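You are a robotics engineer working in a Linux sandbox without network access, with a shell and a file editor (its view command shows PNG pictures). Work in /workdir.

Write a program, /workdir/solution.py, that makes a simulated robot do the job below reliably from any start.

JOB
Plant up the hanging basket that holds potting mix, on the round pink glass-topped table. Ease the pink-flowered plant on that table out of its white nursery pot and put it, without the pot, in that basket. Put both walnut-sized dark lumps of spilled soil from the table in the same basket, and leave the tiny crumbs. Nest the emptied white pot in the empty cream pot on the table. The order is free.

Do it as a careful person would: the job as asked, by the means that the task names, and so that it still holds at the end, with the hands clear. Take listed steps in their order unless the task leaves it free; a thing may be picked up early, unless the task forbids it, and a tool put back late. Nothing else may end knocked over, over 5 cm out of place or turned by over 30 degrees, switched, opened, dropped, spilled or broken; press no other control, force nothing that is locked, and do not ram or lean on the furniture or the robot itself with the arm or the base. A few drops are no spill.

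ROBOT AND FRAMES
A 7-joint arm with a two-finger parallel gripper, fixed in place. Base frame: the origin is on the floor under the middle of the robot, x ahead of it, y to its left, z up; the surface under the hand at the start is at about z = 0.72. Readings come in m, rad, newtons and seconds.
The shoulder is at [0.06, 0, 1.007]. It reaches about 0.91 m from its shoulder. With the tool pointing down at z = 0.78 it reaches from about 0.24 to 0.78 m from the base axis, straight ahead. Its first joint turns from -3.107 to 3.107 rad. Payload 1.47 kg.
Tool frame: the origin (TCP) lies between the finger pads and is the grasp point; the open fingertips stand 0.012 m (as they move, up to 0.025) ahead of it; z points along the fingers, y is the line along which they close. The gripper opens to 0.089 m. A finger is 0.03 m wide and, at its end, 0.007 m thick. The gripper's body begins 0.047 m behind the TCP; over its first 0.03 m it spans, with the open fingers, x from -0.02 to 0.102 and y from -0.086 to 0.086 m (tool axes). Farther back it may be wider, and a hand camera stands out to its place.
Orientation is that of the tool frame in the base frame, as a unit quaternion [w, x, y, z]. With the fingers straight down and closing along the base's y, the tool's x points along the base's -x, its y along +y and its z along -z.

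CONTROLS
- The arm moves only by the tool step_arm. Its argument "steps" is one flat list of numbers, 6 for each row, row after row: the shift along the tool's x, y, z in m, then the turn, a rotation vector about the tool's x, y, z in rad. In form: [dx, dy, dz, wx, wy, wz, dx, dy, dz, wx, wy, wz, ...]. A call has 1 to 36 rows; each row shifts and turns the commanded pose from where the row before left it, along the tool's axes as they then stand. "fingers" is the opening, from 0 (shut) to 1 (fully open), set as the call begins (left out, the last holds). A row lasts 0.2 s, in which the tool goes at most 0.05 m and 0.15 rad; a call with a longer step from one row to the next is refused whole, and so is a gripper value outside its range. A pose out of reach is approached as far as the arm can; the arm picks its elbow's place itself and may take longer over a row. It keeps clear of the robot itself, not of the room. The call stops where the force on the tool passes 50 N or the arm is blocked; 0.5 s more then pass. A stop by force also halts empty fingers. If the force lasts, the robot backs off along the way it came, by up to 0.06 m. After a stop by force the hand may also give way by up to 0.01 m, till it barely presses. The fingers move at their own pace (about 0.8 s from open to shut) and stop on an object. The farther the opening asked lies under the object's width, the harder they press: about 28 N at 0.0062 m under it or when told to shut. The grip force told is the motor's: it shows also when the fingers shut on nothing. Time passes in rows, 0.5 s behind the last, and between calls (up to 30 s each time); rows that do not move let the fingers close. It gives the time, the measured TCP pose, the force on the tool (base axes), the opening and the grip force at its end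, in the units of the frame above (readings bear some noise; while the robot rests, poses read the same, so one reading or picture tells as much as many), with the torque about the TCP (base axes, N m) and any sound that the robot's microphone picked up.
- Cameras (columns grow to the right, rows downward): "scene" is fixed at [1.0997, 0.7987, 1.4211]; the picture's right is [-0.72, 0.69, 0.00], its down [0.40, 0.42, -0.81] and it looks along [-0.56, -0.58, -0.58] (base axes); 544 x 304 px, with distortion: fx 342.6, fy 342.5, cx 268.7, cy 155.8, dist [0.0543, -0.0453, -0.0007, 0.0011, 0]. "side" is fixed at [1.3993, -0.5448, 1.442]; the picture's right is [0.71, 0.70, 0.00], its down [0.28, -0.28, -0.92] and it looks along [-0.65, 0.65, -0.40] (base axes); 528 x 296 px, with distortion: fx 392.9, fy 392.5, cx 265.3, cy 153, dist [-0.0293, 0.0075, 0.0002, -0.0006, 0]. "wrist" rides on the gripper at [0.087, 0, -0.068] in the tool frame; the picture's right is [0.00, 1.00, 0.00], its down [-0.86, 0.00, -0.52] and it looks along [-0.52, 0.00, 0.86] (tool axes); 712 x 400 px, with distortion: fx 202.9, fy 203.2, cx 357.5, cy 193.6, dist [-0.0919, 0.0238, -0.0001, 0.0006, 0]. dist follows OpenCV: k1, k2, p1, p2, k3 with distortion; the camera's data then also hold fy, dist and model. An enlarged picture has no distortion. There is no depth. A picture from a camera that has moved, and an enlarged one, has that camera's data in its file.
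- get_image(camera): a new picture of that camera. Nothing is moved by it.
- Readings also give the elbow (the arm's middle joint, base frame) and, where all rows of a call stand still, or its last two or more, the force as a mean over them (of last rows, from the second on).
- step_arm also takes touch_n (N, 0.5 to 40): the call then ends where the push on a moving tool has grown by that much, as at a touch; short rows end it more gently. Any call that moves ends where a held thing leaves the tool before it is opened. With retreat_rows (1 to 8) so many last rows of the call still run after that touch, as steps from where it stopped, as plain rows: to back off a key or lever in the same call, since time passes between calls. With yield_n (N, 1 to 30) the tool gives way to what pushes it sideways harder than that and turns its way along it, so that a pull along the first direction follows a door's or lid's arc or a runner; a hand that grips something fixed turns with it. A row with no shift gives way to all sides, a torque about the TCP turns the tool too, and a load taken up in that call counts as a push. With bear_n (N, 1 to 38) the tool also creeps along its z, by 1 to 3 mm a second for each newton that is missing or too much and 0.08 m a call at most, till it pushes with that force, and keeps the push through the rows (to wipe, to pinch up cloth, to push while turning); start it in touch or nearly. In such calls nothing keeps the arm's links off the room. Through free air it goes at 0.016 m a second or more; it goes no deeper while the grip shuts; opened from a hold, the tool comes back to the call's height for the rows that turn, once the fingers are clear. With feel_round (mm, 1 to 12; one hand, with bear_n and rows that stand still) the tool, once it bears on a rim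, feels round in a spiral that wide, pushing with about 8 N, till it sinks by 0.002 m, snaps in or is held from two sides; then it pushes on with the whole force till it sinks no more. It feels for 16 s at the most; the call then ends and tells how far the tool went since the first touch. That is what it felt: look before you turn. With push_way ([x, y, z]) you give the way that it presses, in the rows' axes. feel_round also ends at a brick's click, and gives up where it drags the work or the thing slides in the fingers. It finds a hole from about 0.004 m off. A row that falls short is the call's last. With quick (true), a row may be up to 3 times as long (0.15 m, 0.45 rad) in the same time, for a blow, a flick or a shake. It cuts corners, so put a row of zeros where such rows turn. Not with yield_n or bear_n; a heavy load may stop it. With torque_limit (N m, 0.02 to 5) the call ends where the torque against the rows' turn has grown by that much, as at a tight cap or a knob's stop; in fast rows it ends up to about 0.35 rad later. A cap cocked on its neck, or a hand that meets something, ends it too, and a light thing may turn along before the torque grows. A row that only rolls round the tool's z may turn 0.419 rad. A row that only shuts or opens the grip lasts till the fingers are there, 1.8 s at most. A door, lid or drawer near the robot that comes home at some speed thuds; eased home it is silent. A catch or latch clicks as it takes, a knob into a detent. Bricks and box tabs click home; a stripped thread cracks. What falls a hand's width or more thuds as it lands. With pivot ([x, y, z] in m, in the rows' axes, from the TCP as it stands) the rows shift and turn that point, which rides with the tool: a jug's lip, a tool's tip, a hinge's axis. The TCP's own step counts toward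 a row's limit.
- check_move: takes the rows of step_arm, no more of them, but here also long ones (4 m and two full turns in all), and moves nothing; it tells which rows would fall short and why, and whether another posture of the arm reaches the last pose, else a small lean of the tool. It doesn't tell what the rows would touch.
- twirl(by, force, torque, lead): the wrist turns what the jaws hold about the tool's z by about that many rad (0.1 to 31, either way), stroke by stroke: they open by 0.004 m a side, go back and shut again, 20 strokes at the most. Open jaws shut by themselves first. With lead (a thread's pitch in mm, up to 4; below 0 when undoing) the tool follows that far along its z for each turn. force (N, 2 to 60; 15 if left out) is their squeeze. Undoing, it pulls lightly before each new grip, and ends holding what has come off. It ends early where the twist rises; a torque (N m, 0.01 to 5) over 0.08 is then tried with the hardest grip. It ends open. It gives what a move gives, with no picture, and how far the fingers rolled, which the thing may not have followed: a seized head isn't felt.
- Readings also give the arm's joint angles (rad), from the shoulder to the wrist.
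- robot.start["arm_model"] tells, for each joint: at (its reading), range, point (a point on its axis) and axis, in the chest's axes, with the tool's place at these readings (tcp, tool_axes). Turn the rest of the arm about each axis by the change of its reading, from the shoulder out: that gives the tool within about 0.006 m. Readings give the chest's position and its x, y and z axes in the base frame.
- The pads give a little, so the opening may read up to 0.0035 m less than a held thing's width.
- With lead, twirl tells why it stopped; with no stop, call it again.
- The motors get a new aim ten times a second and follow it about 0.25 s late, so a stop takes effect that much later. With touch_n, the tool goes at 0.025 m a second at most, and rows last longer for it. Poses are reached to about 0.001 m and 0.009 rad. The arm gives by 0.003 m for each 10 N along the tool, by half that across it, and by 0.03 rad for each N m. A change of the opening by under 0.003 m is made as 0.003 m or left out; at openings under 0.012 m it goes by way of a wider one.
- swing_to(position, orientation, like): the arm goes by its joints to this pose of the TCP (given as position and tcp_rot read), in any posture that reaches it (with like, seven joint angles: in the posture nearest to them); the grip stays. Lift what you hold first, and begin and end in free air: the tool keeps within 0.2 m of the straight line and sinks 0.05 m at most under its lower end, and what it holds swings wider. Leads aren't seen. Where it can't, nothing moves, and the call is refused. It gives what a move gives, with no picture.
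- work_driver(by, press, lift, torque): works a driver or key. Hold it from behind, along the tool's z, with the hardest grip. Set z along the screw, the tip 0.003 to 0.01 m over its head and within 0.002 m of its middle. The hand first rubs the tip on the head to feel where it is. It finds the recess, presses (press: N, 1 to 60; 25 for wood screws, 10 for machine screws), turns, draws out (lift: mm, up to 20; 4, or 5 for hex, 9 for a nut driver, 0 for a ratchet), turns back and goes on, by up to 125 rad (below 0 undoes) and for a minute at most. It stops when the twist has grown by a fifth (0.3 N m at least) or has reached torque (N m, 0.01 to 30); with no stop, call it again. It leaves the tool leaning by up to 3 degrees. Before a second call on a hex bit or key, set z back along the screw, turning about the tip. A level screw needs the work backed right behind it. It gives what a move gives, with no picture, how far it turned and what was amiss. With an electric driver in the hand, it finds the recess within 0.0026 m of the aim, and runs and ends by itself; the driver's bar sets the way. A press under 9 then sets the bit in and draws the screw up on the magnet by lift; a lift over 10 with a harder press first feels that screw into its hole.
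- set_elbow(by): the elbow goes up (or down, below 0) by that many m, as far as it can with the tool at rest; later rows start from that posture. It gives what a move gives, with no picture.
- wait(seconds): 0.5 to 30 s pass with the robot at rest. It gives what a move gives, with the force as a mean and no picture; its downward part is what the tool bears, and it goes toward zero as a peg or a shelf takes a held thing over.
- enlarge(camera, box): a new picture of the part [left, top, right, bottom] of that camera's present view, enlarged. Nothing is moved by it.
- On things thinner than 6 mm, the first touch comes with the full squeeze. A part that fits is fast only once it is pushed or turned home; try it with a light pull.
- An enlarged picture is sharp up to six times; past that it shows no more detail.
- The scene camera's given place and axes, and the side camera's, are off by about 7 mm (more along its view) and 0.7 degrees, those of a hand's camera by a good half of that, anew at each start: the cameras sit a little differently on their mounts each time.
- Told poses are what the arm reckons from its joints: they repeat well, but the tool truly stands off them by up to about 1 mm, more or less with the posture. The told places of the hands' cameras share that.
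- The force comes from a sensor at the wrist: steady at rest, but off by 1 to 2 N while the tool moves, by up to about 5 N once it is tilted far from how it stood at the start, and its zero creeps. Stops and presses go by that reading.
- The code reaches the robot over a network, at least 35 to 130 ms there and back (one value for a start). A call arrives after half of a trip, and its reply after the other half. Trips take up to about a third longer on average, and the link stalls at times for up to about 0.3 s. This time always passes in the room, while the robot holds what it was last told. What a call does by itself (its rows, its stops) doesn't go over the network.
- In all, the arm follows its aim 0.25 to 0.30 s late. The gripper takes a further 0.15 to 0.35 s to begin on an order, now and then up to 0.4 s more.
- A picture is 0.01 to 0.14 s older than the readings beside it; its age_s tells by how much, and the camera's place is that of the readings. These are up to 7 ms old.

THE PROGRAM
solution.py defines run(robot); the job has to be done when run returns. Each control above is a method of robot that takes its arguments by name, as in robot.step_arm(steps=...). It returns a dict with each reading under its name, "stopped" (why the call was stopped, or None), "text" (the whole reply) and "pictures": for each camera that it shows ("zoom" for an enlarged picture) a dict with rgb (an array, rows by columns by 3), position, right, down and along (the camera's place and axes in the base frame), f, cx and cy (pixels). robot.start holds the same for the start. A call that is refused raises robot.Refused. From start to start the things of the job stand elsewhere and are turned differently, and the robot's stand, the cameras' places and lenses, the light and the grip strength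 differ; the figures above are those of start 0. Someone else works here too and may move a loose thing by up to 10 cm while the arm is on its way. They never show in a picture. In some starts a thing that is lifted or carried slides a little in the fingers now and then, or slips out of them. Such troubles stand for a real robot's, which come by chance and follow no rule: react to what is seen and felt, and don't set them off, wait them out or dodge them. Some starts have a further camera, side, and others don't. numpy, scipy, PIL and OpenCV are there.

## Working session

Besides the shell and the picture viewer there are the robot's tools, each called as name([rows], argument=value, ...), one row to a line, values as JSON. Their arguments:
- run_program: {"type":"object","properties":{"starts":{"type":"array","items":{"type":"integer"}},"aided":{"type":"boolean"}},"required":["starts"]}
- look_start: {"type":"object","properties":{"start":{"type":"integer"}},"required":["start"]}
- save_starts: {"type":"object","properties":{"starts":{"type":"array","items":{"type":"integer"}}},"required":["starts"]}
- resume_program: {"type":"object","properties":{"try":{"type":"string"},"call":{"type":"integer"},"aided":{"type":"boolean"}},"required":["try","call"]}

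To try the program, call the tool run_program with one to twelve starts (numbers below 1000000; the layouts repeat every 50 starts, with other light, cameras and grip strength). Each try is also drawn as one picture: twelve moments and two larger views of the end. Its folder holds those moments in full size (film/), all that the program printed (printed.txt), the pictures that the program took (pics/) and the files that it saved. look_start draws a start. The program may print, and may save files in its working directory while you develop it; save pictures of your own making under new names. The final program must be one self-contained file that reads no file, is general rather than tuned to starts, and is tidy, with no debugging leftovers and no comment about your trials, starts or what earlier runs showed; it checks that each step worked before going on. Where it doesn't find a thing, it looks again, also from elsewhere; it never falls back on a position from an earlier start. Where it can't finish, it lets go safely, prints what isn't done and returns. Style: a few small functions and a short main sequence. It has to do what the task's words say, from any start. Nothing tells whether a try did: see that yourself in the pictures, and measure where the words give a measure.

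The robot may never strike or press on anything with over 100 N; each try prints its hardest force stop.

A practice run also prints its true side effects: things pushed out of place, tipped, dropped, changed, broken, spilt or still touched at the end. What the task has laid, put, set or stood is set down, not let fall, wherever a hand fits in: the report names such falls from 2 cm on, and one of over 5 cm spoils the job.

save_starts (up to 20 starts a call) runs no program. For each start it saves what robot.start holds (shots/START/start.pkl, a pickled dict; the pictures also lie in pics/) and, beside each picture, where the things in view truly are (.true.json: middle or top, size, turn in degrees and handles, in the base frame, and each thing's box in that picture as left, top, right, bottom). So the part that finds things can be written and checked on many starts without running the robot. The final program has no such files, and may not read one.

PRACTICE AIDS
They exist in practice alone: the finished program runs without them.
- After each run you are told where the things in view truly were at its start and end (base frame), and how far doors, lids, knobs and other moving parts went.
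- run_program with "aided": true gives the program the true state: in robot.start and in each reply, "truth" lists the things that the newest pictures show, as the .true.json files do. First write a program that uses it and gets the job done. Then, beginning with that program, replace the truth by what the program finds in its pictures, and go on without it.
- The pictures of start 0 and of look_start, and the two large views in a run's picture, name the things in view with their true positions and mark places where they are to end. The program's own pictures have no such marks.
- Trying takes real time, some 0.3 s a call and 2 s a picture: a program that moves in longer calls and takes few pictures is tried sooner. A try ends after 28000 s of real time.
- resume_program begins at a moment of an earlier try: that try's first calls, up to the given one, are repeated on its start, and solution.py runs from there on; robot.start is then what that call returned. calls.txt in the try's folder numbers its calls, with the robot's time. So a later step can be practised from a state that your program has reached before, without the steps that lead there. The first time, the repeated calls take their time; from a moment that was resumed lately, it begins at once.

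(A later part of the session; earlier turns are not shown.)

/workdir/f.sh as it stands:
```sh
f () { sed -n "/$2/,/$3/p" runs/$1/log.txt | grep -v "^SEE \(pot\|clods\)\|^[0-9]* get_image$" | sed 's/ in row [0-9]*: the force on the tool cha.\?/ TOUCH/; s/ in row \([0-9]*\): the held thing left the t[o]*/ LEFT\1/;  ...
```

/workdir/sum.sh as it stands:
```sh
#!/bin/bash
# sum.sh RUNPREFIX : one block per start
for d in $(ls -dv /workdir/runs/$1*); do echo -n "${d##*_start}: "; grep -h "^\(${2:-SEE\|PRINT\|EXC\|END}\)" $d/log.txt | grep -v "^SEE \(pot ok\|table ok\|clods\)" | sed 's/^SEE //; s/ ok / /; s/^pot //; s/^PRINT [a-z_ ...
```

run_program(starts=[49,50,51,52,53,54,55,56], aided=true)

```text
start 49: the program ran to its end; ended at 364 s after 211 calls; force stops 0; side effects: none; picture: runs/113_start49/film.png
truly, at the start (base frame, m): pink calibrachoa plant middle [0.378, 0.193, 0.776], turned -45.0 degrees; planted hanging basket middle [0.644, 0.414, 0.798], turned -35.0 degrees; soil clod middle [0.419, 0.054, 0.736], turned -111.0 degrees; soil clod middle [0.53, 0.132, 0.732], turned 79.0 degrees; pink calibrachoa nursery pot middle [0.378, 0.193, 0.781], turned -165.0 degrees; spare nursery pot middle [0.672, 0.092, 0.781], turned -45.0 degrees; pink calibrachoa shoots middle [0.376, 0.256, 0.901], turned to 0.2 degrees (shut 0.0, open -50.0); pink calibrachoa shoots middle [0.438, 0.189, 0.904], turned to 0.1 degrees (shut 0.0, open -50.0); pink calibrachoa shoots middle [0.307, 0.202, 0.874], turned to 0.2 degrees (shut 0.0, open -50.0); pink calibrachoa shoots middle [0.384, 0.132, 0.896], turned to 0.1 degrees (shut 0.0, open -50.0); plant label middle [0.382, 0.409, 0.89], turned 51.0 degrees; plant food jar lid middle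 [0.36, 0.428, 0.88], turned -39.0 degrees; plant food jar middle [0.36, 0.428, 0.803], turned -39.0 degrees; soil crumb middle [0.304, 0.34, 0.724], turned -45.0 degrees; basket hanger cord middle [0.463, 0.427, 0.723]
truly, at the end (base frame, m): pink calibrachoa plant middle [0.692, 0.501, 0.845], turned -69.0 degrees; planted hanging basket middle [0.644, 0.414, 0.798], turned -35.0 degrees; soil clod middle [0.581, 0.391, 0.819], turned 25.0 degrees; soil clod middle [0.562, 0.445, 0.793], turned 117.0 degrees; pink calibrachoa nursery pot middle [0.673, 0.091, 0.818], turned 165.0 degrees; spare nursery pot middle [0.674, 0.091, 0.781], turned -45.0 degrees; pink calibrachoa shoots middle [0.687, 0.466, 0.975], turned to -0.5 degrees (shut 0.0, open -50.0); plant label middle [0.382, 0.409, 0.89], turned 51.0 degrees; pink calibrachoa shoots middle [0.649, 0.555, 0.946], turned to -5.5 degrees (shut 0.0, open -50.0); plant food jar lid middle [0.36, 0.428, 0.88], turned -39.0 degrees; pink calibrachoa shoots middle [0.761, 0.495, 0.968], turned to 0.6 degrees (shut 0.0, open -50.0); pink calibrachoa shoots middle [0.732, 0.581, 0.953], turned to 0.8 degrees (shut 0.0, open -50.0); plant food jar middle [0.36, 0.428, 0.803], turned -39.0 degrees; basket hanger cord middle [0.463, 0.427, 0.723]; basket hanger hook middle [0.445, 0.509, 0.723], turned 15.0 degrees; soil crumb middle [0.346, 0.255, 0.725], turned -46.0 degrees
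truly, parts that move: pink calibrachoa shoots turns from 0 (shut) to -50 (open) degrees: 0.2 at the start, 0.2 to 0.2 on the way, 0.2 at the end; pink calibrachoa shoots turns from 0 (shut) to -50 (open) degrees: 0.1 at the start, 0.1 to 0.1 on the way, 0.1 at the end; pink calibrachoa shoots turns from 0 (shut) to -50 (open) degrees: 0.2 at the start, 0.2 to 0.2 on the way, 0.2 at the end; pink calibrachoa shoots turns from 0 (shut) to -50 (open) degrees: 0.1 at the start, -5.6 to 0.1 on the way, -5.6 at the end; pink calibrachoa shoots turns from 0 (shut) to -50 (open) degrees: 0.3 at the start, 0.3 to 0.3 on the way, 0.3 at the end; pink calibrachoa shoots turns from 0 (shut) to -50 (open) degrees: -9 at the start, -9 to -9 on the way, -9 at the end; pink calibrachoa shoots turns from 0 (shut) to -50 (open) degrees: 0.1 at the start, -0.1 to 0.1 on the way, -0.1 at the end; pink calibrachoa shoots turns from 0 (shut) to -50 (open) degrees: 0.2 at the start, 0.2 to 0.2 on the way, 0.2 at the end

start 50: the program ran to its end; ended at 387 s after 219 calls; force stops 0; side effects: none; picture: runs/113_start50/film.png
truly, at the start (base frame, m): pink calibrachoa plant middle [0.413, 0.158, 0.776], turned -45.0 degrees; planted hanging basket middle [0.679, 0.379, 0.798], turned -35.0 degrees; soil clod middle [0.441, -0.01, 0.736], turned 29.0 degrees; soil clod middle [0.57, 0.038, 0.732], turned -29.0 degrees; pink calibrachoa nursery pot middle [0.413, 0.158, 0.781], turned -165.0 degrees; spare nursery pot middle [0.707, 0.057, 0.781], turned -45.0 degrees; pink calibrachoa shoots middle [0.412, 0.221, 0.901], turned to 0.2 degrees (shut 0.0, open -50.0); pink calibrachoa shoots middle [0.343, 0.167, 0.874], turned to 0.2 degrees (shut 0.0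, open -50.0); pink calibrachoa shoots middle [0.419, 0.096, 0.896], turned to 0.1 degrees (shut 0.0, open -50.0); pink calibrachoa shoots middle [0.473, 0.154, 0.904], turned to 0.1 degrees (shut 0.0, open -50.0); plant label middle [0.417, 0.374, 0.89], turned 51.0 degrees; plant food jar lid middle [0.395, 0.393, 0.88], turned -39.0 degrees; plant food jar middle [0.395, 0.393, 0.803], turned -39.0 degrees
truly, at the end (base frame, m): pink calibrachoa plant middle [0.733, 0.467, 0.847], turned -68.0 degrees; planted hanging basket middle [0.679, 0.379, 0.798], turned -35.0 degrees; soil clod middle [0.604, 0.383, 0.809], turned -174.0 degrees; soil clod middle [0.612, 0.409, 0.792], turned -92.0 degrees; pink calibrachoa nursery pot middle [0.708, 0.054, 0.818], turned 173.0 degrees; spare nursery pot middle [0.708, 0.055, 0.781], turned -44.0 degrees; plant label middle [0.417, 0.374, 0.89], turned 51.0 degrees; pink calibrachoa shoots middle [0.725, 0.429, 0.976], turned to -0.3 degrees (shut 0.0, open -50.0); plant food jar lid middle [0.395, 0.393, 0.88], turned -39.0 degrees; pink calibrachoa shoots middle [0.684, 0.519, 0.946], turned to -3.8 degrees (shut 0.0, open -50.0); pink calibrachoa shoots middle [0.798, 0.459, 0.972], turned to 0.5 degrees (shut 0.0, open -50.0); pink calibrachoa shoots middle [0.768, 0.545, 0.958], turned to 0.9 degrees (shut 0.0, open -50.0); plant food jar middle [0.395, 0.393, 0.803], turned -39.0 degrees; basket hanger cord middle [0.498, 0.392, 0.723]; basket hanger hook middle [0.481, 0.474, 0.723], turned 15.0 degrees; soil crumb middle [0.382, 0.219, 0.725], turned -45.0 degrees
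truly, parts that move: pink calibrachoa shoots turns from 0 (shut) to -50 (open) degrees: 0.2 at the start, 0.2 to 0.2 on the way, 0.2 at the end; pink calibrachoa shoots turns from 0 (shut) to -50 (open) degrees: 0.2 at the start, 0.2 to 0.2 on the way, 0.2 at the end; pink calibrachoa shoots turns from 0 (shut) to -50 (open) degrees: 0.1 at the start, 0.1 to 0.1 on the way, 0.1 at the end; pink calibrachoa shoots turns from 0 (shut) to -50 (open) degrees: 0.1 at the start, 0.1 to 0.1 on the way, 0.1 at the end; pink calibrachoa shoots turns from 0 (shut) to -50 (open) degrees: 0.2 at the start, 0.2 to 0.2 on the way, 0.2 at the end; pink calibrachoa shoots turns from 0 (shut) to -50 (open) degrees: 0.2 at the start, 0.2 to 0.2 on the way, 0.2 at the end; pink calibrachoa shoots turns from 0 (shut) to -50 (open) degrees: 0.1 at the start, -8 to 0.1 on the way, -8 at the end; pink calibrachoa shoots turns from 0 (shut) to -50 (open) degrees: 0.2 at the start, 0.2 to 0.2 on the way, 0.2 at the end

start 51: the program ran to its end; ended at 372 s after 210 calls; force stops 0; side effects: none; picture: runs/113_start51/film.png
truly, at the start (base frame, m): planted hanging basket middle [0.643, 0.485, 0.798], turned -35.0 degrees; soil clod middle [0.48, 0.066, 0.736], turned -14.0 degrees; soil clod middle [0.504, 0.161, 0.732], turned -119.0 degrees; pink calibrachoa nursery pot middle [0.378, 0.264, 0.781], turned -165.0 degrees; spare nursery pot middle [0.672, 0.163, 0.781], turned -45.0 degrees; pink calibrachoa shoots middle [0.383, 0.202, 0.896], turned to 0.1 degrees (shut 0.0, open -50.0); pink calibrachoa shoots middle [0.438, 0.26, 0.904], turned to 0.1 degrees (shut 0.0, open -50.0); pink calibrachoa shoots middle [0.307, 0.273, 0.874], turned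 to 0.2 degrees (shut 0.0, open -50.0); pink calibrachoa shoots middle [0.376, 0.327, 0.901], turned to 0.2 degrees (shut 0.0, open -50.0)
truly, at the end (base frame, m): pink calibrachoa plant middle [0.694, 0.579, 0.846], turned -60.0 degrees; planted hanging basket middle [0.644, 0.486, 0.798], turned -35.0 degrees; soil clod middle [0.563, 0.508, 0.801], turned 7.0 degrees; soil clod middle [0.57, 0.479, 0.808], turned 59.0 degrees; pink calibrachoa nursery pot middle [0.669, 0.162, 0.817], turned 173.0 degrees; spare nursery pot middle [0.669, 0.162, 0.781], turned -41.0 degrees; plant label middle [0.382, 0.48, 0.89], turned 51.0 degrees; plant food jar lid middle [0.36, 0.499, 0.88], turned -39.0 degrees; pink calibrachoa shoots middle [0.735, 0.567, 0.974], turned to -0.6 degrees (shut 0.0, open -50.0); pink calibrachoa shoots middle [0.673, 0.645, 0.946], turned to -1.4 degrees (shut 0.0, open -50.0); plant food jar middle [0.36, 0.499, 0.803], turned -39.0 degrees; basket hanger cord middle [0.462, 0.498, 0.723]; basket hanger hook middle [0.445, 0.58, 0.723], turned 15.0 degrees; pink calibrachoa shoots middle [0.799, 0.599, 0.939], turned to 0.8 degrees (shut 0.0, open -50.0); pink calibrachoa shoots middle [0.754, 0.679, 0.922], turned to 1.4 degrees (shut 0.0, open -50.0); soil crumb middle [0.304, 0.411, 0.724], turned -45.0 degrees
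truly, parts that move: pink calibrachoa shoots turns from 0 (shut) to -50 (open) degrees: 0.1 at the start, 0.1 to 0.1 on the way, 0.1 at the end; pink calibrachoa shoots turns from 0 (shut) to -50 (open) degrees: 0.1 at the start, 0.1 to 0.1 on the way, 0.1 at the end; pink calibrachoa shoots turns from 0 (shut) to -50 (open) degrees: 0.2 at the start, 0.2 to 0.2 on the way, 0.2 at the end; pink calibrachoa shoots turns from 0 (shut) to -50 (open) degrees: 0.2 at the start, 0.2 to 0.2 on the way, 0.2 at the end; pink calibrachoa shoots turns from 0 (shut) to -50 (open) degrees: -9.3 at the start, -9.3 to -9.3 on the way, -9.3 at the end; pink calibrachoa shoots turns from 0 (shut) to -50 (open) degrees: 0.2 at the start, 0.2 to 0.2 on the way, 0.2 at the end; pink calibrachoa shoots turns from 0 (shut) to -50 (open) degrees: 0.1 at the start, 0.1 to 0.1 on the way, 0.1 at the end; pink calibrachoa shoots turns from 0 (shut) to -50 (open) degrees: 0.2 at the start, 0.2 to 0.2 on the way, 0.2 at the end

start 52: the program ran to its end; ended at 440 s after 260 calls; force stops 0; side effects: none; picture: runs/113_start52/film.png
truly, at the start (base frame, m): pink calibrachoa plant middle [0.413, 0.158, 0.776], turned -45.0 degrees; planted hanging basket middle [0.679, 0.379, 0.798], turned -35.0 degrees; soil clod middle [0.689, 0.007, 0.736], turned 60.0 degrees; soil clod middle [0.577, -0.034, 0.732], turned 152.0 degrees; pink calibrachoa nursery pot middle [0.413, 0.158, 0.781], turned -165.0 degrees; spare nursery pot middle [0.559, 0.088, 0.781], turned 139.0 degrees; pink calibrachoa shoots middle [0.419, 0.096, 0.896], turned to 0.1 degrees (shut 0.0, open -50.0); pink calibrachoa shoots middle [0.473, 0.154, 0.904], turned to 0.1 degrees (shut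 0.0, open -50.0); pink calibrachoa shoots middle [0.343, 0.167, 0.874], turned to 0.2 degrees (shut 0.0, open -50.0); pink calibrachoa shoots middle [0.412, 0.221, 0.901], turned to 0.2 degrees (shut 0.0, open -50.0); plant label middle [0.417, 0.374, 0.89], turned 51.0 degrees
truly, at the end (base frame, m): pink calibrachoa plant middle [0.728, 0.467, 0.849], turned -70.0 degrees; planted hanging basket middle [0.679, 0.379, 0.798], turned -35.0 degrees; soil clod middle [0.604, 0.409, 0.8], turned 148.0 degrees; soil clod middle [0.601, 0.373, 0.809], turned -168.0 degrees; pink calibrachoa nursery pot middle [0.557, 0.087, 0.817], turned 171.0 degrees; spare nursery pot middle [0.557, 0.086, 0.781], turned 140.0 degrees; plant label middle [0.417, 0.374, 0.89], turned 51.0 degrees; pink calibrachoa shoots middle [0.702, 0.418, 0.971], turned to 0.9 degrees (shut 0.0, open -50.0); plant food jar lid middle [0.395, 0.393, 0.88], turned -39.0 degrees; soil crumb middle [0.381, 0.217, 0.725], turned -45.0 degrees; soil crumb middle [0.341, 0.168, 0.725], turned -45.0 degrees; pink calibrachoa shoots middle [0.776, 0.449, 0.981], turned to 0.6 degrees (shut 0.0, open -50.0); plant food jar middle [0.395, 0.393, 0.803], turned -39.0 degrees; soil crumb middle [0.322, 0.209, 0.724], turned -45.0 degrees; pink calibrachoa shoots middle [0.666, 0.511, 0.944], turned to -3.3 degrees (shut 0.0, open -50.0); soil crumb middle [0.326, 0.242, 0.724], turned -45.0 degrees
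truly, parts that move: pink calibrachoa shoots turns from 0 (shut) to -50 (open) degrees: 0.1 at the start, 0.1 to 0.1 on the way, 0.1 at the end; pink calibrachoa shoots turns from 0 (shut) to -50 (open) degrees: 0.1 at the start, 0.1 to 0.1 on the way, 0.1 at the end; pink calibrachoa shoots turns from 0 (shut) to -50 (open) degrees: 0.2 at the start, 0.2 to 0.2 on the way, 0.2 at the end; pink calibrachoa shoots turns from 0 (shut) to -50 (open) degrees: 0.2 at the start, 0.2 to 0.2 on the way, 0.2 at the end; green begonia shoots turns from 0 (shut) to -50 (open) degrees: 0.1 at the start, 0.1 to 0.1 on the way, 0.1 at the end; green begonia shoots turns from 0 (shut) to -50 (open) degrees: 0 at the start, 0 to 0 on the way, 0 at the end; pink calibrachoa shoots turns from 0 (shut) to -50 (open) degrees: -10.3 at the start, -10.3 to -10.3 on the way, -10.3 at the end; pink calibrachoa shoots turns from 0 (shut) to -50 (open) degrees: 0.2 at the start, 0.2 to 0.2 on the way, 0.2 at the end

start 53: the program ran to its end; ended at 376 s after 218 calls; force stops 0; side effects: none; picture: runs/113_start53/film.png
truly, at the start (base frame, m): pink calibrachoa plant middle [0.342, 0.228, 0.776], turned -45.0 degrees; planted hanging basket middle [0.608, 0.45, 0.798], turned -35.0 degrees; soil clod middle [0.515, 0.15, 0.736], turned 126.0 degrees; soil clod middle [0.469, 0.071, 0.732], turned 162.0 degrees; pink calibrachoa nursery pot middle [0.342, 0.229, 0.781], turned -165.0 degrees; spare nursery pot middle [0.636, 0.128, 0.781], turned -45.0 degrees; plant label middle [0.346, 0.444, 0.89], turned 51.0 degrees; plant food jar lid middle [0.324, 0.464, 0.88], turned -39.0 degrees; pink calibrachoa shoots middle [0.341, 0.292, 0.901], turned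 to 0.2 degrees (shut 0.0, open -50.0); pink calibrachoa shoots middle [0.272, 0.237, 0.874], turned to 0.2 degrees (shut 0.0, open -50.0); pink calibrachoa shoots middle [0.403, 0.225, 0.904], turned to 0.1 degrees (shut 0.0, open -50.0); pink calibrachoa shoots middle [0.348, 0.167, 0.896], turned to 0.1 degrees (shut 0.0, open -50.0); plant food jar middle [0.324, 0.464, 0.803], turned -39.0 degrees
truly, at the end (base frame, m): pink calibrachoa plant middle [0.658, 0.542, 0.845], turned -50.0 degrees; planted hanging basket middle [0.608, 0.451, 0.798], turned -35.0 degrees; soil clod middle [0.548, 0.475, 0.804], turned 102.0 degrees; soil clod middle [0.52, 0.48, 0.798], turned 160.0 degrees; pink calibrachoa nursery pot middle [0.635, 0.126, 0.818], turned 175.0 degrees; spare nursery pot middle [0.635, 0.126, 0.781], turned -42.0 degrees; plant label middle [0.346, 0.444, 0.89], turned 51.0 degrees; plant food jar lid middle [0.324, 0.464, 0.88], turned -39.0 degrees; pink calibrachoa shoots middle [0.628, 0.608, 0.943], turned to -3.3 degrees (shut 0.0, open -50.0); pink calibrachoa shoots middle [0.699, 0.541, 0.973], turned to -0.6 degrees (shut 0.0, open -50.0); plant food jar middle [0.324, 0.464, 0.803], turned -39.0 degrees; pink calibrachoa shoots middle [0.7, 0.653, 0.919], turned to 1.0 degrees (shut 0.0, open -50.0); pink calibrachoa shoots middle [0.757, 0.583, 0.937], turned to 0.7 degrees (shut 0.0, open -50.0); basket hanger cord middle [0.427, 0.462, 0.723]; basket hanger hook middle [0.41, 0.545, 0.723], turned 15.0 degrees; soil crumb middle [0.309, 0.287, 0.725], turned -42.0 degrees
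truly, parts that move: pink calibrachoa shoots turns from 0 (shut) to -50 (open) degrees: 0.2 at the start, 0.2 to 0.2 on the way, 0.2 at the end; pink calibrachoa shoots turns from 0 (shut) to -50 (open) degrees: 0.2 at the start, 0.2 to 0.2 on the way, 0.2 at the end; pink calibrachoa shoots turns from 0 (shut) to -50 (open) degrees: 0.1 at the start, 0.1 to 0.1 on the way, 0.1 at the end; pink calibrachoa shoots turns from 0 (shut) to -50 (open) degrees: 0.1 at the start, 0.1 to 0.1 on the way, 0.1 at the end; pink calibrachoa shoots turns from 0 (shut) to -50 (open) degrees: -10 at the start, -10 to -10 on the way, -10 at the end; pink calibrachoa shoots turns from 0 (shut) to -50 (open) degrees: 0.2 at the start, 0.2 to 0.2 on the way, 0.2 at the end; pink calibrachoa shoots turns from 0 (shut) to -50 (open) degrees: 0.1 at the start, 0.1 to 0.1 on the way, 0.1 at the end; pink calibrachoa shoots turns from 0 (shut) to -50 (open) degrees: 0.2 at the start, 0.2 to 0.2 on the way, 0.2 at the end

start 54: the program ran to its end; ended at 360 s after 210 calls; force stops 0; side effects: none; picture: runs/113_start54/film.png
truly, at the start (base frame, m): pink calibrachoa plant middle [0.378, 0.264, 0.776], turned -45.0 degrees; planted hanging basket middle [0.643, 0.485, 0.798], turned -35.0 degrees; soil clod middle [0.585, 0.087, 0.736], turned 53.0 degrees; soil clod middle [0.489, 0.204, 0.732], turned -53.0 degrees; pink calibrachoa nursery pot middle [0.378, 0.264, 0.781], turned -165.0 degrees; spare nursery pot middle [0.672, 0.163, 0.781], turned -45.0 degrees; pink calibrachoa shoots middle [0.383, 0.202, 0.896], turned to 0.1 degrees (shut 0.0, open -50.0); pink calibrachoa shoots middle [0.438, 0.26, 0.904], turned to 0.1 degrees (shut 0.0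, open -50.0); pink calibrachoa shoots middle [0.307, 0.273, 0.874], turned to 0.2 degrees (shut 0.0, open -50.0); pink calibrachoa shoots middle [0.376, 0.327, 0.901], turned to 0.2 degrees (shut 0.0, open -50.0)
truly, at the end (base frame, m): pink calibrachoa plant middle [0.68, 0.583, 0.855], turned -58.0 degrees; planted hanging basket middle [0.643, 0.485, 0.798], turned -35.0 degrees; soil clod middle [0.567, 0.501, 0.791], turned 170.0 degrees; soil clod middle [0.565, 0.482, 0.817], turned -7.0 degrees; pink calibrachoa nursery pot middle [0.669, 0.161, 0.819], turned 176.0 degrees; spare nursery pot middle [0.669, 0.161, 0.781], turned -43.0 degrees; plant label middle [0.382, 0.48, 0.89], turned 51.0 degrees; plant food jar lid middle [0.36, 0.499, 0.88], turned -39.0 degrees; pink calibrachoa shoots middle [0.665, 0.52, 0.974], turned to -0.3 degrees (shut 0.0, open -50.0); pink calibrachoa shoots middle [0.608, 0.605, 0.95], turned to -0.5 degrees (shut 0.0, open -50.0); pink calibrachoa shoots middle [0.731, 0.564, 0.986], turned to 0.5 degrees (shut 0.0, open -50.0); pink calibrachoa shoots middle [0.685, 0.644, 0.981], turned to 0.8 degrees (shut 0.0, open -50.0); plant food jar middle [0.36, 0.499, 0.803], turned -39.0 degrees; basket hanger cord middle [0.462, 0.498, 0.723]; basket hanger hook middle [0.445, 0.58, 0.723], turned 15.0 degrees; soil crumb middle [0.346, 0.326, 0.725], turned -45.0 degrees
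truly, parts that move: pink calibrachoa shoots turns from 0 (shut) to -50 (open) degrees: 0.1 at the start, -9.4 to 0.1 on the way, -9.4 at the end; pink calibrachoa shoots turns from 0 (shut) to -50 (open) degrees: 0.1 at the start, 0.1 to 0.1 on the way, 0.1 at the end; pink calibrachoa shoots turns from 0 (shut) to -50 (open) degrees: 0.2 at the start, 0.2 to 0.2 on the way, 0.2 at the end; pink calibrachoa shoots turns from 0 (shut) to -50 (open) degrees: 0.2 at the start, 0.2 to 0.2 on the way, 0.2 at the end; pink calibrachoa shoots turns from 0 (shut) to -50 (open) degrees: 0.2 at the start, 0.2 to 0.2 on the way, 0.2 at the end; pink calibrachoa shoots turns from 0 (shut) to -50 (open) degrees: 0.1 at the start, 0.1 to 0.1 on the way, 0.1 at the end; pink calibrachoa shoots turns from 0 (shut) to -50 (open) degrees: 0.2 at the start, 0.2 to 0.2 on the way, 0.2 at the end; pink calibrachoa shoots turns from 0 (shut) to -50 (open) degrees: 0.3 at the start, 0.3 to 0.3 on the way, 0.3 at the end

start 55: the program ran to its end; ended at 374 s after 210 calls; force stops 0; side effects: none; picture: runs/113_start55/film.png
truly, at the start (base frame, m): pink calibrachoa plant middle [0.378, 0.193, 0.776], turned -45.0 degrees; planted hanging basket middle [0.644, 0.414, 0.798], turned -35.0 degrees; soil clod middle [0.578, 0.004, 0.736], turned 116.0 degrees; soil clod middle [0.532, 0.086, 0.732], turned 43.0 degrees; pink calibrachoa nursery pot middle [0.378, 0.193, 0.781], turned -165.0 degrees; spare nursery pot middle [0.672, 0.092, 0.781], turned -45.0 degrees; pink calibrachoa shoots middle [0.384, 0.132, 0.896], turned to 0.1 degrees (shut 0.0, open -50.0)
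truly, at the end (base frame, m): pink calibrachoa plant middle [0.692, 0.501, 0.846], turned -64.0 degrees; planted hanging basket middle [0.644, 0.414, 0.798], turned -35.0 degrees; soil clod middle [0.572, 0.438, 0.794], turned 128.0 degrees; soil clod middle [0.561, 0.395, 0.816], turned 71.0 degrees; pink calibrachoa nursery pot middle [0.669, 0.089, 0.817], turned 169.0 degrees; spare nursery pot middle [0.67, 0.089, 0.781], turned -45.0 degrees; pink calibrachoa shoots middle [0.674, 0.463, 0.974], turned to -0.0 degrees (shut 0.0, open -50.0); pink calibrachoa shoots middle [0.631, 0.548, 0.942], turned to -6.6 degrees (shut 0.0, open -50.0); plant label middle [0.382, 0.409, 0.89], turned 51.0 degrees; plant food jar lid middle [0.36, 0.428, 0.88], turned -39.0 degrees; pink calibrachoa shoots middle [0.745, 0.5, 0.977], turned to 0.5 degrees (shut 0.0, open -50.0); pink calibrachoa shoots middle [0.708, 0.583, 0.958], turned to 0.8 degrees (shut 0.0, open -50.0); plant food jar middle [0.36, 0.428, 0.803], turned -39.0 degrees; basket hanger cord middle [0.463, 0.427, 0.723]; basket hanger hook middle [0.445, 0.509, 0.723], turned 15.0 degrees; soil crumb middle [0.346, 0.253, 0.725], turned -46.0 degrees
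truly, parts that move: pink calibrachoa shoots turns from 0 (shut) to -50 (open) degrees: 0.1 at the start, 0.1 to 0.1 on the way, 0.1 at the end; pink calibrachoa shoots turns from 0 (shut) to -50 (open) degrees: 0.1 at the start, 0.1 to 0.1 on the way, 0.1 at the end; pink calibrachoa shoots turns from 0 (shut) to -50 (open) degrees: 0.1 at the start, 0.1 to 0.1 on the way, 0.1 at the end; pink calibrachoa shoots turns from 0 (shut) to -50 (open) degrees: 0.2 at the start, 0.2 to 0.2 on the way, 0.2 at the end; pink calibrachoa shoots turns from 0 (shut) to -50 (open) degrees: 0.2 at the start, 0.2 to 0.2 on the way, 0.2 at the end; pink calibrachoa shoots turns from 0 (shut) to -50 (open) degrees: -9.3 at the start, -9.3 to -9.3 on the way, -9.3 at the end; pink calibrachoa shoots turns from 0 (shut) to -50 (open) degrees: 0.2 at the start, 0.2 to 0.2 on the way, 0.2 at the end; pink calibrachoa shoots turns from 0 (shut) to -50 (open) degrees: 0.1 at the start, 0.1 to 0.1 on the way, 0.1 at the end

start 56: the program ran to its end; ended at 374 s after 210 calls; force stops 0; side effects: none; picture: runs/113_start56/film.png
truly, at the start (base frame, m): pink calibrachoa plant middle [0.413, 0.229, 0.776], turned -45.0 degrees; planted hanging basket middle [0.679, 0.45, 0.798], turned -35.0 degrees; soil clod middle [0.515, 0.168, 0.736], turned 152.0 degrees; soil clod middle [0.604, 0.168, 0.732], turned 55.0 degrees; pink calibrachoa nursery pot middle [0.413, 0.229, 0.781], turned -165.0 degrees; spare nursery pot middle [0.707, 0.128, 0.781], turned -45.0 degrees; pink calibrachoa shoots middle [0.419, 0.167, 0.896], turned to 0.1 degrees (shut 0.0, open -50.0); pink calibrachoa shoots middle [0.473, 0.225, 0.904], turned to 0.1 degrees (shut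 0.0, open -50.0); pink calibrachoa shoots middle [0.343, 0.237, 0.874], turned to 0.2 degrees (shut 0.0, open -50.0); pink calibrachoa shoots middle [0.411, 0.292, 0.901], turned to 0.2 degrees (shut 0.0, open -50.0); plant label middle [0.417, 0.444, 0.89], turned 51.0 degrees; soil crumb middle [0.341, 0.239, 0.725], turned -45.0 degrees; plant food jar lid middle [0.395, 0.464, 0.88], turned -39.0 degrees
truly, at the end (base frame, m): pink calibrachoa plant middle [0.72, 0.54, 0.849], turned -64.0 degrees; planted hanging basket middle [0.679, 0.45, 0.798], turned -35.0 degrees; soil clod middle [0.605, 0.457, 0.801], turned -153.0 degrees; soil clod middle [0.603, 0.488, 0.788], turned 119.0 degrees; pink calibrachoa nursery pot middle [0.705, 0.126, 0.817], turned 170.0 degrees; spare nursery pot middle [0.705, 0.126, 0.781], turned -45.0 degrees; plant label middle [0.417, 0.444, 0.89], turned 51.0 degrees; plant food jar lid middle [0.395, 0.464, 0.88], turned -39.0 degrees; pink calibrachoa shoots middle [0.704, 0.497, 0.975], turned to 0.1 degrees (shut 0.0, open -50.0); pink calibrachoa shoots middle [0.658, 0.584, 0.945], turned to -3.8 degrees (shut 0.0, open -50.0); plant food jar middle [0.395, 0.464, 0.803], turned -39.0 degrees; pink calibrachoa shoots middle [0.775, 0.534, 0.978], turned to 0.6 degrees (shut 0.0, open -50.0); pink calibrachoa shoots middle [0.739, 0.617, 0.964], turned to 1.1 degrees (shut 0.0, open -50.0); basket hanger cord middle [0.498, 0.462, 0.723]; basket hanger hook middle [0.481, 0.545, 0.723], turned 15.0 degrees; soil crumb middle [0.336, 0.343, 0.725], turned -45.0 degrees
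truly, parts that move: pink calibrachoa shoots turns from 0 (shut) to -50 (open) degrees: 0.1 at the start, 0.1 to 0.1 on the way, 0.1 at the end; pink calibrachoa shoots turns from 0 (shut) to -50 (open) degrees: 0.1 at the start, 0.1 to 0.1 on the way, 0.1 at the end; pink calibrachoa shoots turns from 0 (shut) to -50 (open) degrees: 0.2 at the start, 0.2 to 0.2 on the way, 0.2 at the end; pink calibrachoa shoots turns from 0 (shut) to -50 (open) degrees: 0.2 at the start, 0.2 to 0.2 on the way, 0.2 at the end; pink calibrachoa shoots turns from 0 (shut) to -50 (open) degrees: 0.2 at the start, 0.2 to 0.2 on the way, 0.2 at the end; pink calibrachoa shoots turns from 0 (shut) to -50 (open) degrees: -9.8 at the start, -9.8 to -9.8 on the way, -9.8 at the end; pink calibrachoa shoots turns from 0 (shut) to -50 (open) degrees: 0.1 at the start, 0.1 to 0.1 on the way, 0.1 at the end; pink calibrachoa shoots turns from 0 (shut) to -50 (open) degrees: 0.2 at the start, 0.2 to 0.2 on the way, 0.2 at the end
```

```bash
cd /workdir; ./sum.sh 113 'PRINT\|EXC\|END\|SEE planted\|SEE mount\|SEE ball'; grep -c leant runs/113*/log.txt | cut -d: -f2 | paste -sd' '
```

```text
49: mounting (-11 3) 0.60 0.57 0.60|ball (3 -2 1) daz 1 tilt 68 branch 40/28 0.80|planted  0.96 0.36|END tilt 12 [0.11 0.18 0.98]
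50: mounting (-5 -1) 0.64 0.70 0.70|ball (1 -0 0) daz 2 tilt 67 branch 110/30 0.83|ball (2 -1 0) daz 0 tilt 67 branch 45/30 0.74|planted  0.94 0.43|END tilt 10 [0.08 0.16 0.98]
51: mounting (-0 0) 0.59 0.71 0.61|ball (1 -0 1) daz 1 tilt 68 branch 35/25 0.81|planted  0.83 0.33|END tilt 32 [0.4  0.35 0.85]
52: mounting (3 -1) 0.70 0.45 0.53|ball (-0 2 1) daz -0 tilt 69 branch 35/27 0.72|planted  0.88 0.43|END tilt 5 [-0.04  0.08  1.  ]
53: mounting (-3 -1) 0.59 0.63 0.58|ball (1 -3 1) daz 0 tilt 70 branch 30/22 0.77|ball (0 -2 1) daz 1 tilt 70 branch 35/22 0.63|planted  0.79 0.25|END tilt 33 [0.33 0.44 0.84]
54: mounting (-0 2) 0.61 0.71 0.67|ball (-1 -1 1) daz -0 tilt 69 branch 35/29 0.82|planted  0.84 0.52|END tilt 3 [-0.06 -0.02  1.  ]
55: mounting (-7 0) 0.69 0.59 0.55|ball (0 -2 0) daz -1 tilt 68 branch 35/30 0.78|planted  0.90 0.36|END tilt 10 [-0.02  0.18  0.98]
56: mounting (-4 3) 0.61 0.74 0.65|ball (2 -0 0) daz 1 tilt 68 branch 35/31 0.81|planted  0.85 0.44|END tilt 7 [-0.01  0.13  0.99]
0 0 0 0 0 0 0 0
```

```bash
cd /workdir; . ./f.sh; for s in 51 53; do f 113_start$s "PHASE grasp_ball" "SEE planted" 26 110 | grep -v PHASE | sed '1,3d; s/ cl4[^)]*)//g' | cut -d' ' -f2-; done; for d in runs/11[23]_*; do echo -n "$(grep -o 'branch [-0-9/]*' $d/log.txt | tail -1 | cut -d/ -f2):$(grep -A1 'PHASE carry_plant' $d/log.txt | tail -1 | grep -o 'w[0-9.]*\| t[0-9]*' | paste -sd'' ):$(grep -o 'END tilt [0-9]*' $d/log.txt | cut -c10-)  "; done
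```

```text
(386 163 790) F0,0,-0 w88.8/0 
(422 224 781) F-1,-1,-1 w88.8/0  sh[-23, -11]
(423 224 781) F-0,-0,-0 w84.8/21  sh[-23, -12]
g79.8:84.8/21
(384 193 876) F1,-0,-4 w84.8/21  pl(383 196 858 t9 y-54) sh[-17]
(692 596 970) F1,-0,-4 w84.0/20  pl(690 597 953 t17 y-67) sh[-14]
(687 597 914) F1,0,-4 w84.0/20  pl(686 596 897 t18 y-68) sh[-13]
(687 597 914) F1,0,-4 w84.0/20  sh[-13]
(686 598 896) F0,-0,-2 w84.0/20 TOUCH pl(686 596 879 t19 y-68) sh[-12]
(686 595 891) F1,-1,-3 w84.0/19  pl(684 593 875 t21 y-68)
(684 594 886) F0,-1,-2 w84.0/19  pl(683 591 870 t22 y-68) sh[-12]
(684 592 880) F0,-1,-3 w84.0/20  pl(682 589 864 t22 y-68) sh[-15]
(684 591 877) F0,-0,-1 w84.0/19  pl(682 588 860 t22 y-68) sh[-19]
(682 588 871) F1,0,-1 w84.0/20  pl(680 585 855 t22 y-68) sh[-21]
(681 587 866) F2,-0,1 w84.0/20  pl(679 584 850 t23 y-67) sh[-24]
(681 585 862) F2,-0,2 w84.0/20  pl(678 582 846 t24 y-68) sh[-28]
(681 585 861) F1,-0,2 w84.0/20  sh[-28]
(681 585 861) F2,-0,2 w84.0/20  sh[-28]
(681 584 861) F2,-1,-0 w88.8/0  pl(678 581 849 t22 y-68) sh[-20]
get_image sh[-12]
(347 128 790) F-0,-0,0 w88.4/0  sh[-12]
(389 183 781) F-4,-4,-1 w88.8/0  pl(378 178 770 t70 y-53) sh[-25, -12]
(391 184 782) F-0,-0,0 w85.5/16  sh[-25, -12]
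g79.8:85.5/16
(349 158 877) F0,-0,-3 w85.5/17  pl(351 162 859 t9 y-54) sh[-23]
(659 558 970) F0,-0,-3 w85.2/16  pl(660 558 953 t20 y-60) sh[-16]
(652 562 913) F0,-0,-3 w85.2/16  pl(655 561 896 t22 y-62) sh[-16]
(652 561 912) F-0,-0,-4 w85.2/15  sh[-16]
(652 561 887) F-0,-1,-2 w85.2/16 TOUCH pl(653 559 871 t25 y-61) sh[-14]
(652 560 883) F0,-1,-2 w84.0/16  pl(652 556 870 t26 y-64) sh[-12]
(650 558 877) F0,-1,-1 w84.0/16  pl(650 554 863 t27 y-65) sh[-17]
(650 555 872) F1,-1,-0 w84.0/16  pl(650 552 859 t27 y-64) sh[-20]
(649 555 868) F0,-1,1 w84.0/16  pl(648 551 855 t27 y-64) sh[-23]
(648 552 862) F0,-1,1 w84.0/16  pl(647 548 849 t29 y-64) sh[-28]
(648 552 862) F0,-2,0 w84.0/16  sh[-27]
(649 553 862) F0,-1,0 w84.0/17  sh[-28]
(648 552 862) F-0,-1,-0 w84.0/16  sh[-28]
(648 553 862) F-0,-1,-1 w84.0/16  sh[-28]
29::5  24::26  32::7  25::9  30::5  29::3  36::10  31::50  28::12  30::10  25::32  27::5  22::33  29::3  30::10  31::7  paste: option requires an argument -- 'd'
Try 'paste --help' for more information.
paste: option requires an argument -- 'd'
Try 'paste --help' for more information.
paste: option requires an argument -- 'd'
Try 'paste --help' for more information.
paste: option requires an argument -- 'd'
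Try 'paste --help' for more information.
paste: option requires an argument -- 'd'
Try 'paste --help' for more information.
paste: option requires an argument -- 'd'
Try 'paste --help' for more information.
paste: option requires an argument -- 'd'
Try 'paste --help' for more information.
paste: option requires an argument -- 'd'
Try 'paste --help' for more information.
paste: option requires an argument -- 'd'
Try 'paste --help' for more information.
paste: option requires an argument -- 'd'
Try 'paste --help' for more information.
paste: option requires an argument -- 'd'
Try 'paste --help' for more information.
paste: option requires an argument -- 'd'
Try 'paste --help' for more information.
paste: option requires an argument -- 'd'
Try 'paste --help' for more information.
paste: option requires an argument -- 'd'
Try 'paste --help' for more information.
paste: option requires an argument -- 'd'
Try 'paste --help' for more information.
paste: option requires an argument -- 'd'
Try 'paste --help' for more information.
```

```bash
cd /workdir; cat b.sh; wc -l src/*.py solution.py; cat src/a_core.py
```

```text
#!/bin/bash
cd /workdir/src; cat "$@" > ../solution.py; python3 -m pyflakes ../solution.py 2>/dev/null | head; python3 -c "import ast;ast.parse(open('/workdir/solution.py').read())"
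   296 src/a_core.py
    47 src/b_truth.py
   236 src/b_view.py
   622 src/c_task.py
   119 src/d_debug.py
     7 src/e_params.py
     1 src/p0.py
    11 src/p1.py
    32 src/p10.py
    24 src/p2.py
    25 src/p3.py
    18 src/p4.py
    26 src/p5.py
    43 src/p6.py
    10 src/p7.py
    13 src/p8.py
    18 src/p9.py
    12 src/v.py
  1280 solution.py
  2840 total
"""Plant up the hanging basket.

The foliage gives the fingers no hold, so the plant is unpotted as a gardener would: the pot is
tipped over the table and drawn off the root ball, which is then lifted by its sides.
"""
from contextlib import suppress
from itertools import product

import cv2
import numpy as np
from scipy.spatial.transform import Rotation, Slerp

UP = np.array([0.0, 0.0, 1.0])
TABLE = 0.72
OPEN = 0.089
POT_FOOT, POT_RIM, POT_HEIGHT = 0.0375, 0.0535, 0.122
BALL_FOOT, BALL_TOP, BALL_HEIGHT = 0.033, 0.0455, 0.105
BASKET_RIM, BASKET_HEIGHT = 0.187, 0.155
GLASS, TABLE_RIM = 0.29, 0.306
LYING, POT_LYING, NESTED = 69, 82.5, 0.036
TRAVEL = 1.07


class Setback(Exception):
    """A step did not work; it can be tried again after a new look."""


class Slip(Setback):
    """The held thing has left the fingers."""


# ---------------------------------------------------------------- geometry (angles in degrees)

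def unit(v):
    return v / np.linalg.norm(v)


def heading(azimuth):
    return np.array([np.cos(np.radians(azimuth)), np.sin(np.radians(azimuth)), 0.0])


def azimuth_of(v):
    return np.degrees(np.arctan2(v[1], v[0]))


def wrapped(angle):
    return (angle + 180) % 360 - 180


def turn(axis, angle):
    return Rotation.from_rotvec(np.radians(angle) * np.asarray(axis, float)).as_matrix()


def at_height(p, z):
    return np.array([p[0], p[1], z])


def apart(a, b):
    return np.hypot(a[0] - b[0], a[1] - b[1])


def above(place):
    """The nearest point to a place that the arm reaches with ease at the height of travel."""
    radius = np.hypot(place[0], place[1])
    return at_height(np.asarray(place) * np.clip(radius, 0.34, 0.66) / radius, TRAVEL)


def tool(azimuth, pitch=0.0, roll=0.0):
    """Fingers down, then raised by pitch towards the azimuth; the camera is behind or below."""
    return turn(UP, azimuth) @ turn([0, 1, 0], 180 - pitch) @ turn(UP, roll)


def leaning(azimuth, tilt):
    """A thing's axes (forward, left, own up) when it is tipped towards the azimuth."""
    return turn(UP, azimuth) @ turn([0, 1, 0], tilt)


def rotation_vector(matrix):
    return Rotation.from_matrix(matrix).as_rotvec()


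# ---------------------------------------------------------------- arm

class Kinematics:
    def __init__(self, start):
        model = start["arm_model"]
        self.zero = np.array(model["at"])
        self.limits = np.array(model["range"])
        self.points = np.array(model["point"]) + start["chest position"]
        self.axes = np.array([unit(np.array(a)) for a in model["axis"]])
        self.tcp = np.array(model["tcp"]) + start["chest position"]
        self.frame = Rotation.from_quat(np.roll(start["tcp_rot"], -1)).as_matrix()

    def forward(self, joints):
        R, t, points, axes = np.eye(3), np.zeros(3), [], []
        turns = Rotation.from_rotvec(self.axes * (joints - self.zero)[:, None]).as_matrix()
        for step, point, axis in zip(turns, self.points, self.axes):
            points.append(R @ point + t)
            axes.append(R @ axis)
            t, R = t + R @ (point - step @ point), R @ step
        return R @ self.tcp + t, R @ self.frame, np.array(points), np.array(axes)

    def solve(self, joints, p, R, rounds):
        joints, ease = np.array(joints, float), np.array([1, 1, 0.3, 1, 1, 1, 1])
        for _ in range(rounds):
            now, frame, points, axes = self.forward(joints)
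            error = np.r_[p - now, 0.3 * rotation_vector(R @ frame.T)]
            J = np.vstack([np.cross(axes, now - points).T, 0.3 * axes.T]) * ease
            step = ease * (J.T @ np.linalg.solve(J @ J.T + 1e-4 * np.eye(6), error))
            joints += step * min(1, 0.4 / max(np.abs(step).max(), 1e-9))
        return joints, np.linalg.norm(error)

    def posture(self, p, R):
        """The joint angles of the elbow-up arm at the pose, and how far it stays off the pose."""
        joints = np.array([np.arctan2(p[1], p[0]), 0.4, 0, 1.7, 0, 1.05, 0])
        joints[6] = swing_and_twist(self.forward(joints)[1], R)[1]
        joints, error = self.solve(joints, p, R, 16)
        joints[6] = np.radians(wrapped(np.degrees(joints[6])))
        return joints, error

    def at_ease(self, p, R):
        """Whether the arm holds the pose with its elbow well bent."""
        joints, error = self.posture(p, R)
        return error < 0.002 and joints[3] > 0.75

    def reaches(self, p, R, obstacles):
        """Whether the arm holds the pose away from its stops, with its forearm clear of the obstacles."""
        joints, error = self.posture(p, R)
        room = np.minimum(joints - self.limits[:, 0], self.limits[:, 1] - joints)
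        _, _, points, axes = self.forward(joints)
        forearm = points[4] - np.outer([0, 0.07, 0.14], axes[4])
        return (error < 0.002 and room.min() > 0.25 and joints[3] > 0.75 and joints[5] > 0.2
                and least_gap(forearm, 0.055, obstacles) > 0)


def swing_and_twist(R0, R1):
    """The turn from R0 to R1 as a swing of the tool's z and a twist about it (rad)."""
    normal = np.cross(R0[:, 2], R1[:, 2])
    size = np.linalg.norm(normal)
    swing = normal / max(size, 1e-9) * np.arctan2(size, R0[:, 2] @ R1[:, 2])
    return swing, rotation_vector((Rotation.from_rotvec(swing).as_matrix() @ R0).T @ R1)[2]


class Arm:
    def __init__(self, robot):
        self.robot = robot
        self.kinematics = Kinematics(robot.start)
        self.aim = OPEN
        self.read(robot.start)

    def read(self, reply):
        self.p = np.array(reply["position"])
        self.R = Rotation.from_quat(np.roll(reply["tcp_rot"], -1)).as_matrix()
        self.joints = np.array(reply["joint angles"])
        self.force = np.array(reply["ft_force"])
        self.torque = np.array(reply["wrist_torque"])
        self.width, self.squeeze = reply["grip_width"], reply["finger_force"]

    def way(self, poses, step, sweep):
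        """Poses a short step apart, from here on; the wrist rolls the way that avoids its stop."""
        way, joints = [(self.p, self.R)], self.joints
        for p1, R1 in poses:
            p0, R0 = way[-1]
            swing, twist = swing_and_twist(R0, R1)

            def pose(s):
                swung = Rotation.from_rotvec(s * swing).as_matrix() @ R0
                return p0 + s * (p1 - p0), swung @ turn(UP, np.degrees(s * twist))

            for s in np.linspace(0, 1, 7)[1:]:
                joints, _ = self.kinematics.solve(joints, *pose(s), 2)
            if abs(joints[6]) > np.pi + 0.1 and abs(twist) > 0.3:
                other_way = 2 * np.pi * np.sign(joints[6])
                twist, joints[6] = twist - other_way, joints[6] - other_way
            angle = np.hypot(np.linalg.norm(swing), twist)
            count = int(np.ceil(max(np.linalg.norm(p1 - p0) / step, angle / sweep) - 1e-6))
            way += [pose(s) for s in np.linspace(0, 1, count + 1)[1:]]
        return way

    def off(self, pose):
        p, R = pose
        return np.linalg.norm(self.p - p) + 0.15 * np.linalg.norm(rotation_vector(self.R.T @ R))

    def follow(self, poses, step=0.04, sweep=0.13, **options):
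        """Move through the poses. Returns whether a touch that was asked for ended the move."""
        way = self.way(poses, step, sweep)
        while len(way) > 1:
            rows = [np.r_[Ra.T @ (pb - pa), rotation_vector(Ra.T @ Rb)]
                    for (pa, Ra), (pb, Rb) in zip(way[:36], way[1:37])]
            reply = self.robot.step_arm(steps=np.ravel(rows).tolist(), **options)
            self.read(reply)
            stop, done = reply["stopped"] or "", len(rows)
            if "touch_n" in options and "changed by" in stop:
                return True
            if "left the tool" in stop:
                self.rest()
                if not self.holds():
                    raise Slip("it slipped out of the fingers")
                nearest = min(range(done + 1), key=lambda k: self.off(way[k]))
                way = self.way(way[min(nearest + 1, len(way) - 1):], 1.1 * step, 1.1 * sweep)
            elif stop:
                raise Setback(stop)
            else:
                way = way[done:]
        if self.off(poses[-1]) > 0.02:
            raise Setback("the arm fell short")
        return False

    def go(self, p, R=None, **options):
        return self.follow([(np.array(p), self.R if R is None else R)], **options)

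    def lower(self, z, force):
        """Go straight down till something is felt, to the height z at most."""
        return self.go(at_height(self.p, z), step=0.004, touch_n=force)

    def grip(self, width):
        before, self.aim = self.width, width
        self.read(self.robot.step_arm(steps=[0.0] * 6, fingers=float(np.clip(width / OPEN, 0, 1))))
        if abs(self.width - before) < 0.0015 < abs(self.width - width):
            self.rest()

    def holds(self):
        return self.squeeze > 1.2 and self.width > 0.002

    def rest(self, seconds=0.5):
        self.read(self.robot.wait(seconds=seconds))

    def load(self):
        self.rest()
        return -self.force[2]

    def aloft(self, p, R):
        """The frame for the height of travel over a pose: its own, or with the fingers straight down."""
        if self.kinematics.at_ease(above(p), R):
            return R
        return Rotation.from_rotvec(swing_and_twist(R, tool(0))[0]).as_matrix() @ R

    def travel(self, p, R, opening):
        """With the hand empty: rise above everything on the table, swing over, and come down."""
        if self.p[2] < TRAVEL - 0.02:
            self.go(above(self.p), self.aloft(self.p, self.R))
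        over = self.aloft(p, R)
        try:
            self.read(self.robot.swing_to(position=above(p).tolist(),
                                          orientation=np.roll(Rotation.from_matrix(over).as_quat(), 1).tolist(),
                                          like=self.kinematics.posture(above(p), over)[0].tolist()))
        except self.robot.Refused:
            self.go(above(p), over)
        self.go(p, R, fingers=opening / OPEN)


# ---------------------------------------------------------------- room for the hand

def hand_balls(width):
    """Balls (x, y, z, radius in the tool frame) that cover the hand and its camera."""
    y = width / 2
    pairs = [(0, y, 0.003, 0.016), (0, y + 0.015, -0.03, 0.02), (0, 0.03 + 0.8 * y, -0.06, 0.021)]
    return np.array(pairs + [(x, -y, z, r) for x, y, z, r in pairs] + [
        (0, 0, -0.065, 0.03), (0, 0, -0.11, 0.055), (0, 0, -0.16, 0.055), (0, 0, -0.21, 0.055),
        (0.05, 0, -0.085, 0.018), (0.087, 0, -0.075, 0.022)])


def least_gap(points, radii, obstacles):
    """The least gap between balls and obstacles, which are rings: (middle, radii, heights over the table)."""
    gap = np.inf
    for middle, inner, outer, low, high in obstacles:
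        r, z = np.linalg.norm(points[..., :2] - middle[:2], axis=-1), points[..., 2] - TABLE
        out = np.array([np.maximum(inner - r if inner else -1, r - outer), np.maximum(low - z, z - high)])
        distance = np.linalg.norm(np.maximum(out, 0), axis=0) + np.minimum(out.max(axis=0), 0)
        gap = min(gap, (distance - radii).min())
    return gap


def clearance(poses, width, obstacles):
    """The least gap between the hand and the obstacles on the way through the poses."""
    knots, times = np.arange(len(poses)), np.linspace(0, len(poses) - 1, 6 * len(poses) - 5)
    places = np.array([np.interp(times, knots, along) for along in zip(*(p for p, _ in poses))]).T
    frames = Slerp(knots, Rotation.from_matrix([R for _, R in poses]))(times).as_matrix()
    balls = hand_balls(width)
    return least_gap(places[:, None] + balls[:, :3] @ frames.transpose(0, 2, 1), balls[:, 3], obstacles)


def best_way(arm, ways, width, obstacles, enough, in_hand=False):
    """Of (cost, poses) pairs, the reachable poses that best weigh cost against room (in mm)."""
    gaps = [clearance(poses, width, obstacles) for _, poses in ways]
    ranks = [cost - 1000 * (min(gap, enough) + 3 * min(gap, 0)) for (cost, _), gap in zip(ways, gaps)]
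    for k in np.argsort(ranks):
        poses = ways[k][1]
        if (in_hand or gaps[k] > -0.016) and all(arm.kinematics.reaches(*pose, obstacles) for pose in poses[:0:-1]):
            return poses
    raise Setback("there is no room for the hand")


def drawn_back(p, R, distance, straight):
    """The pose at a distance along a way out that runs straight back for a stretch and then up."""
    return p - min(distance, straight) * R[:, 2] + max(distance - straight, 0) * UP, R
```

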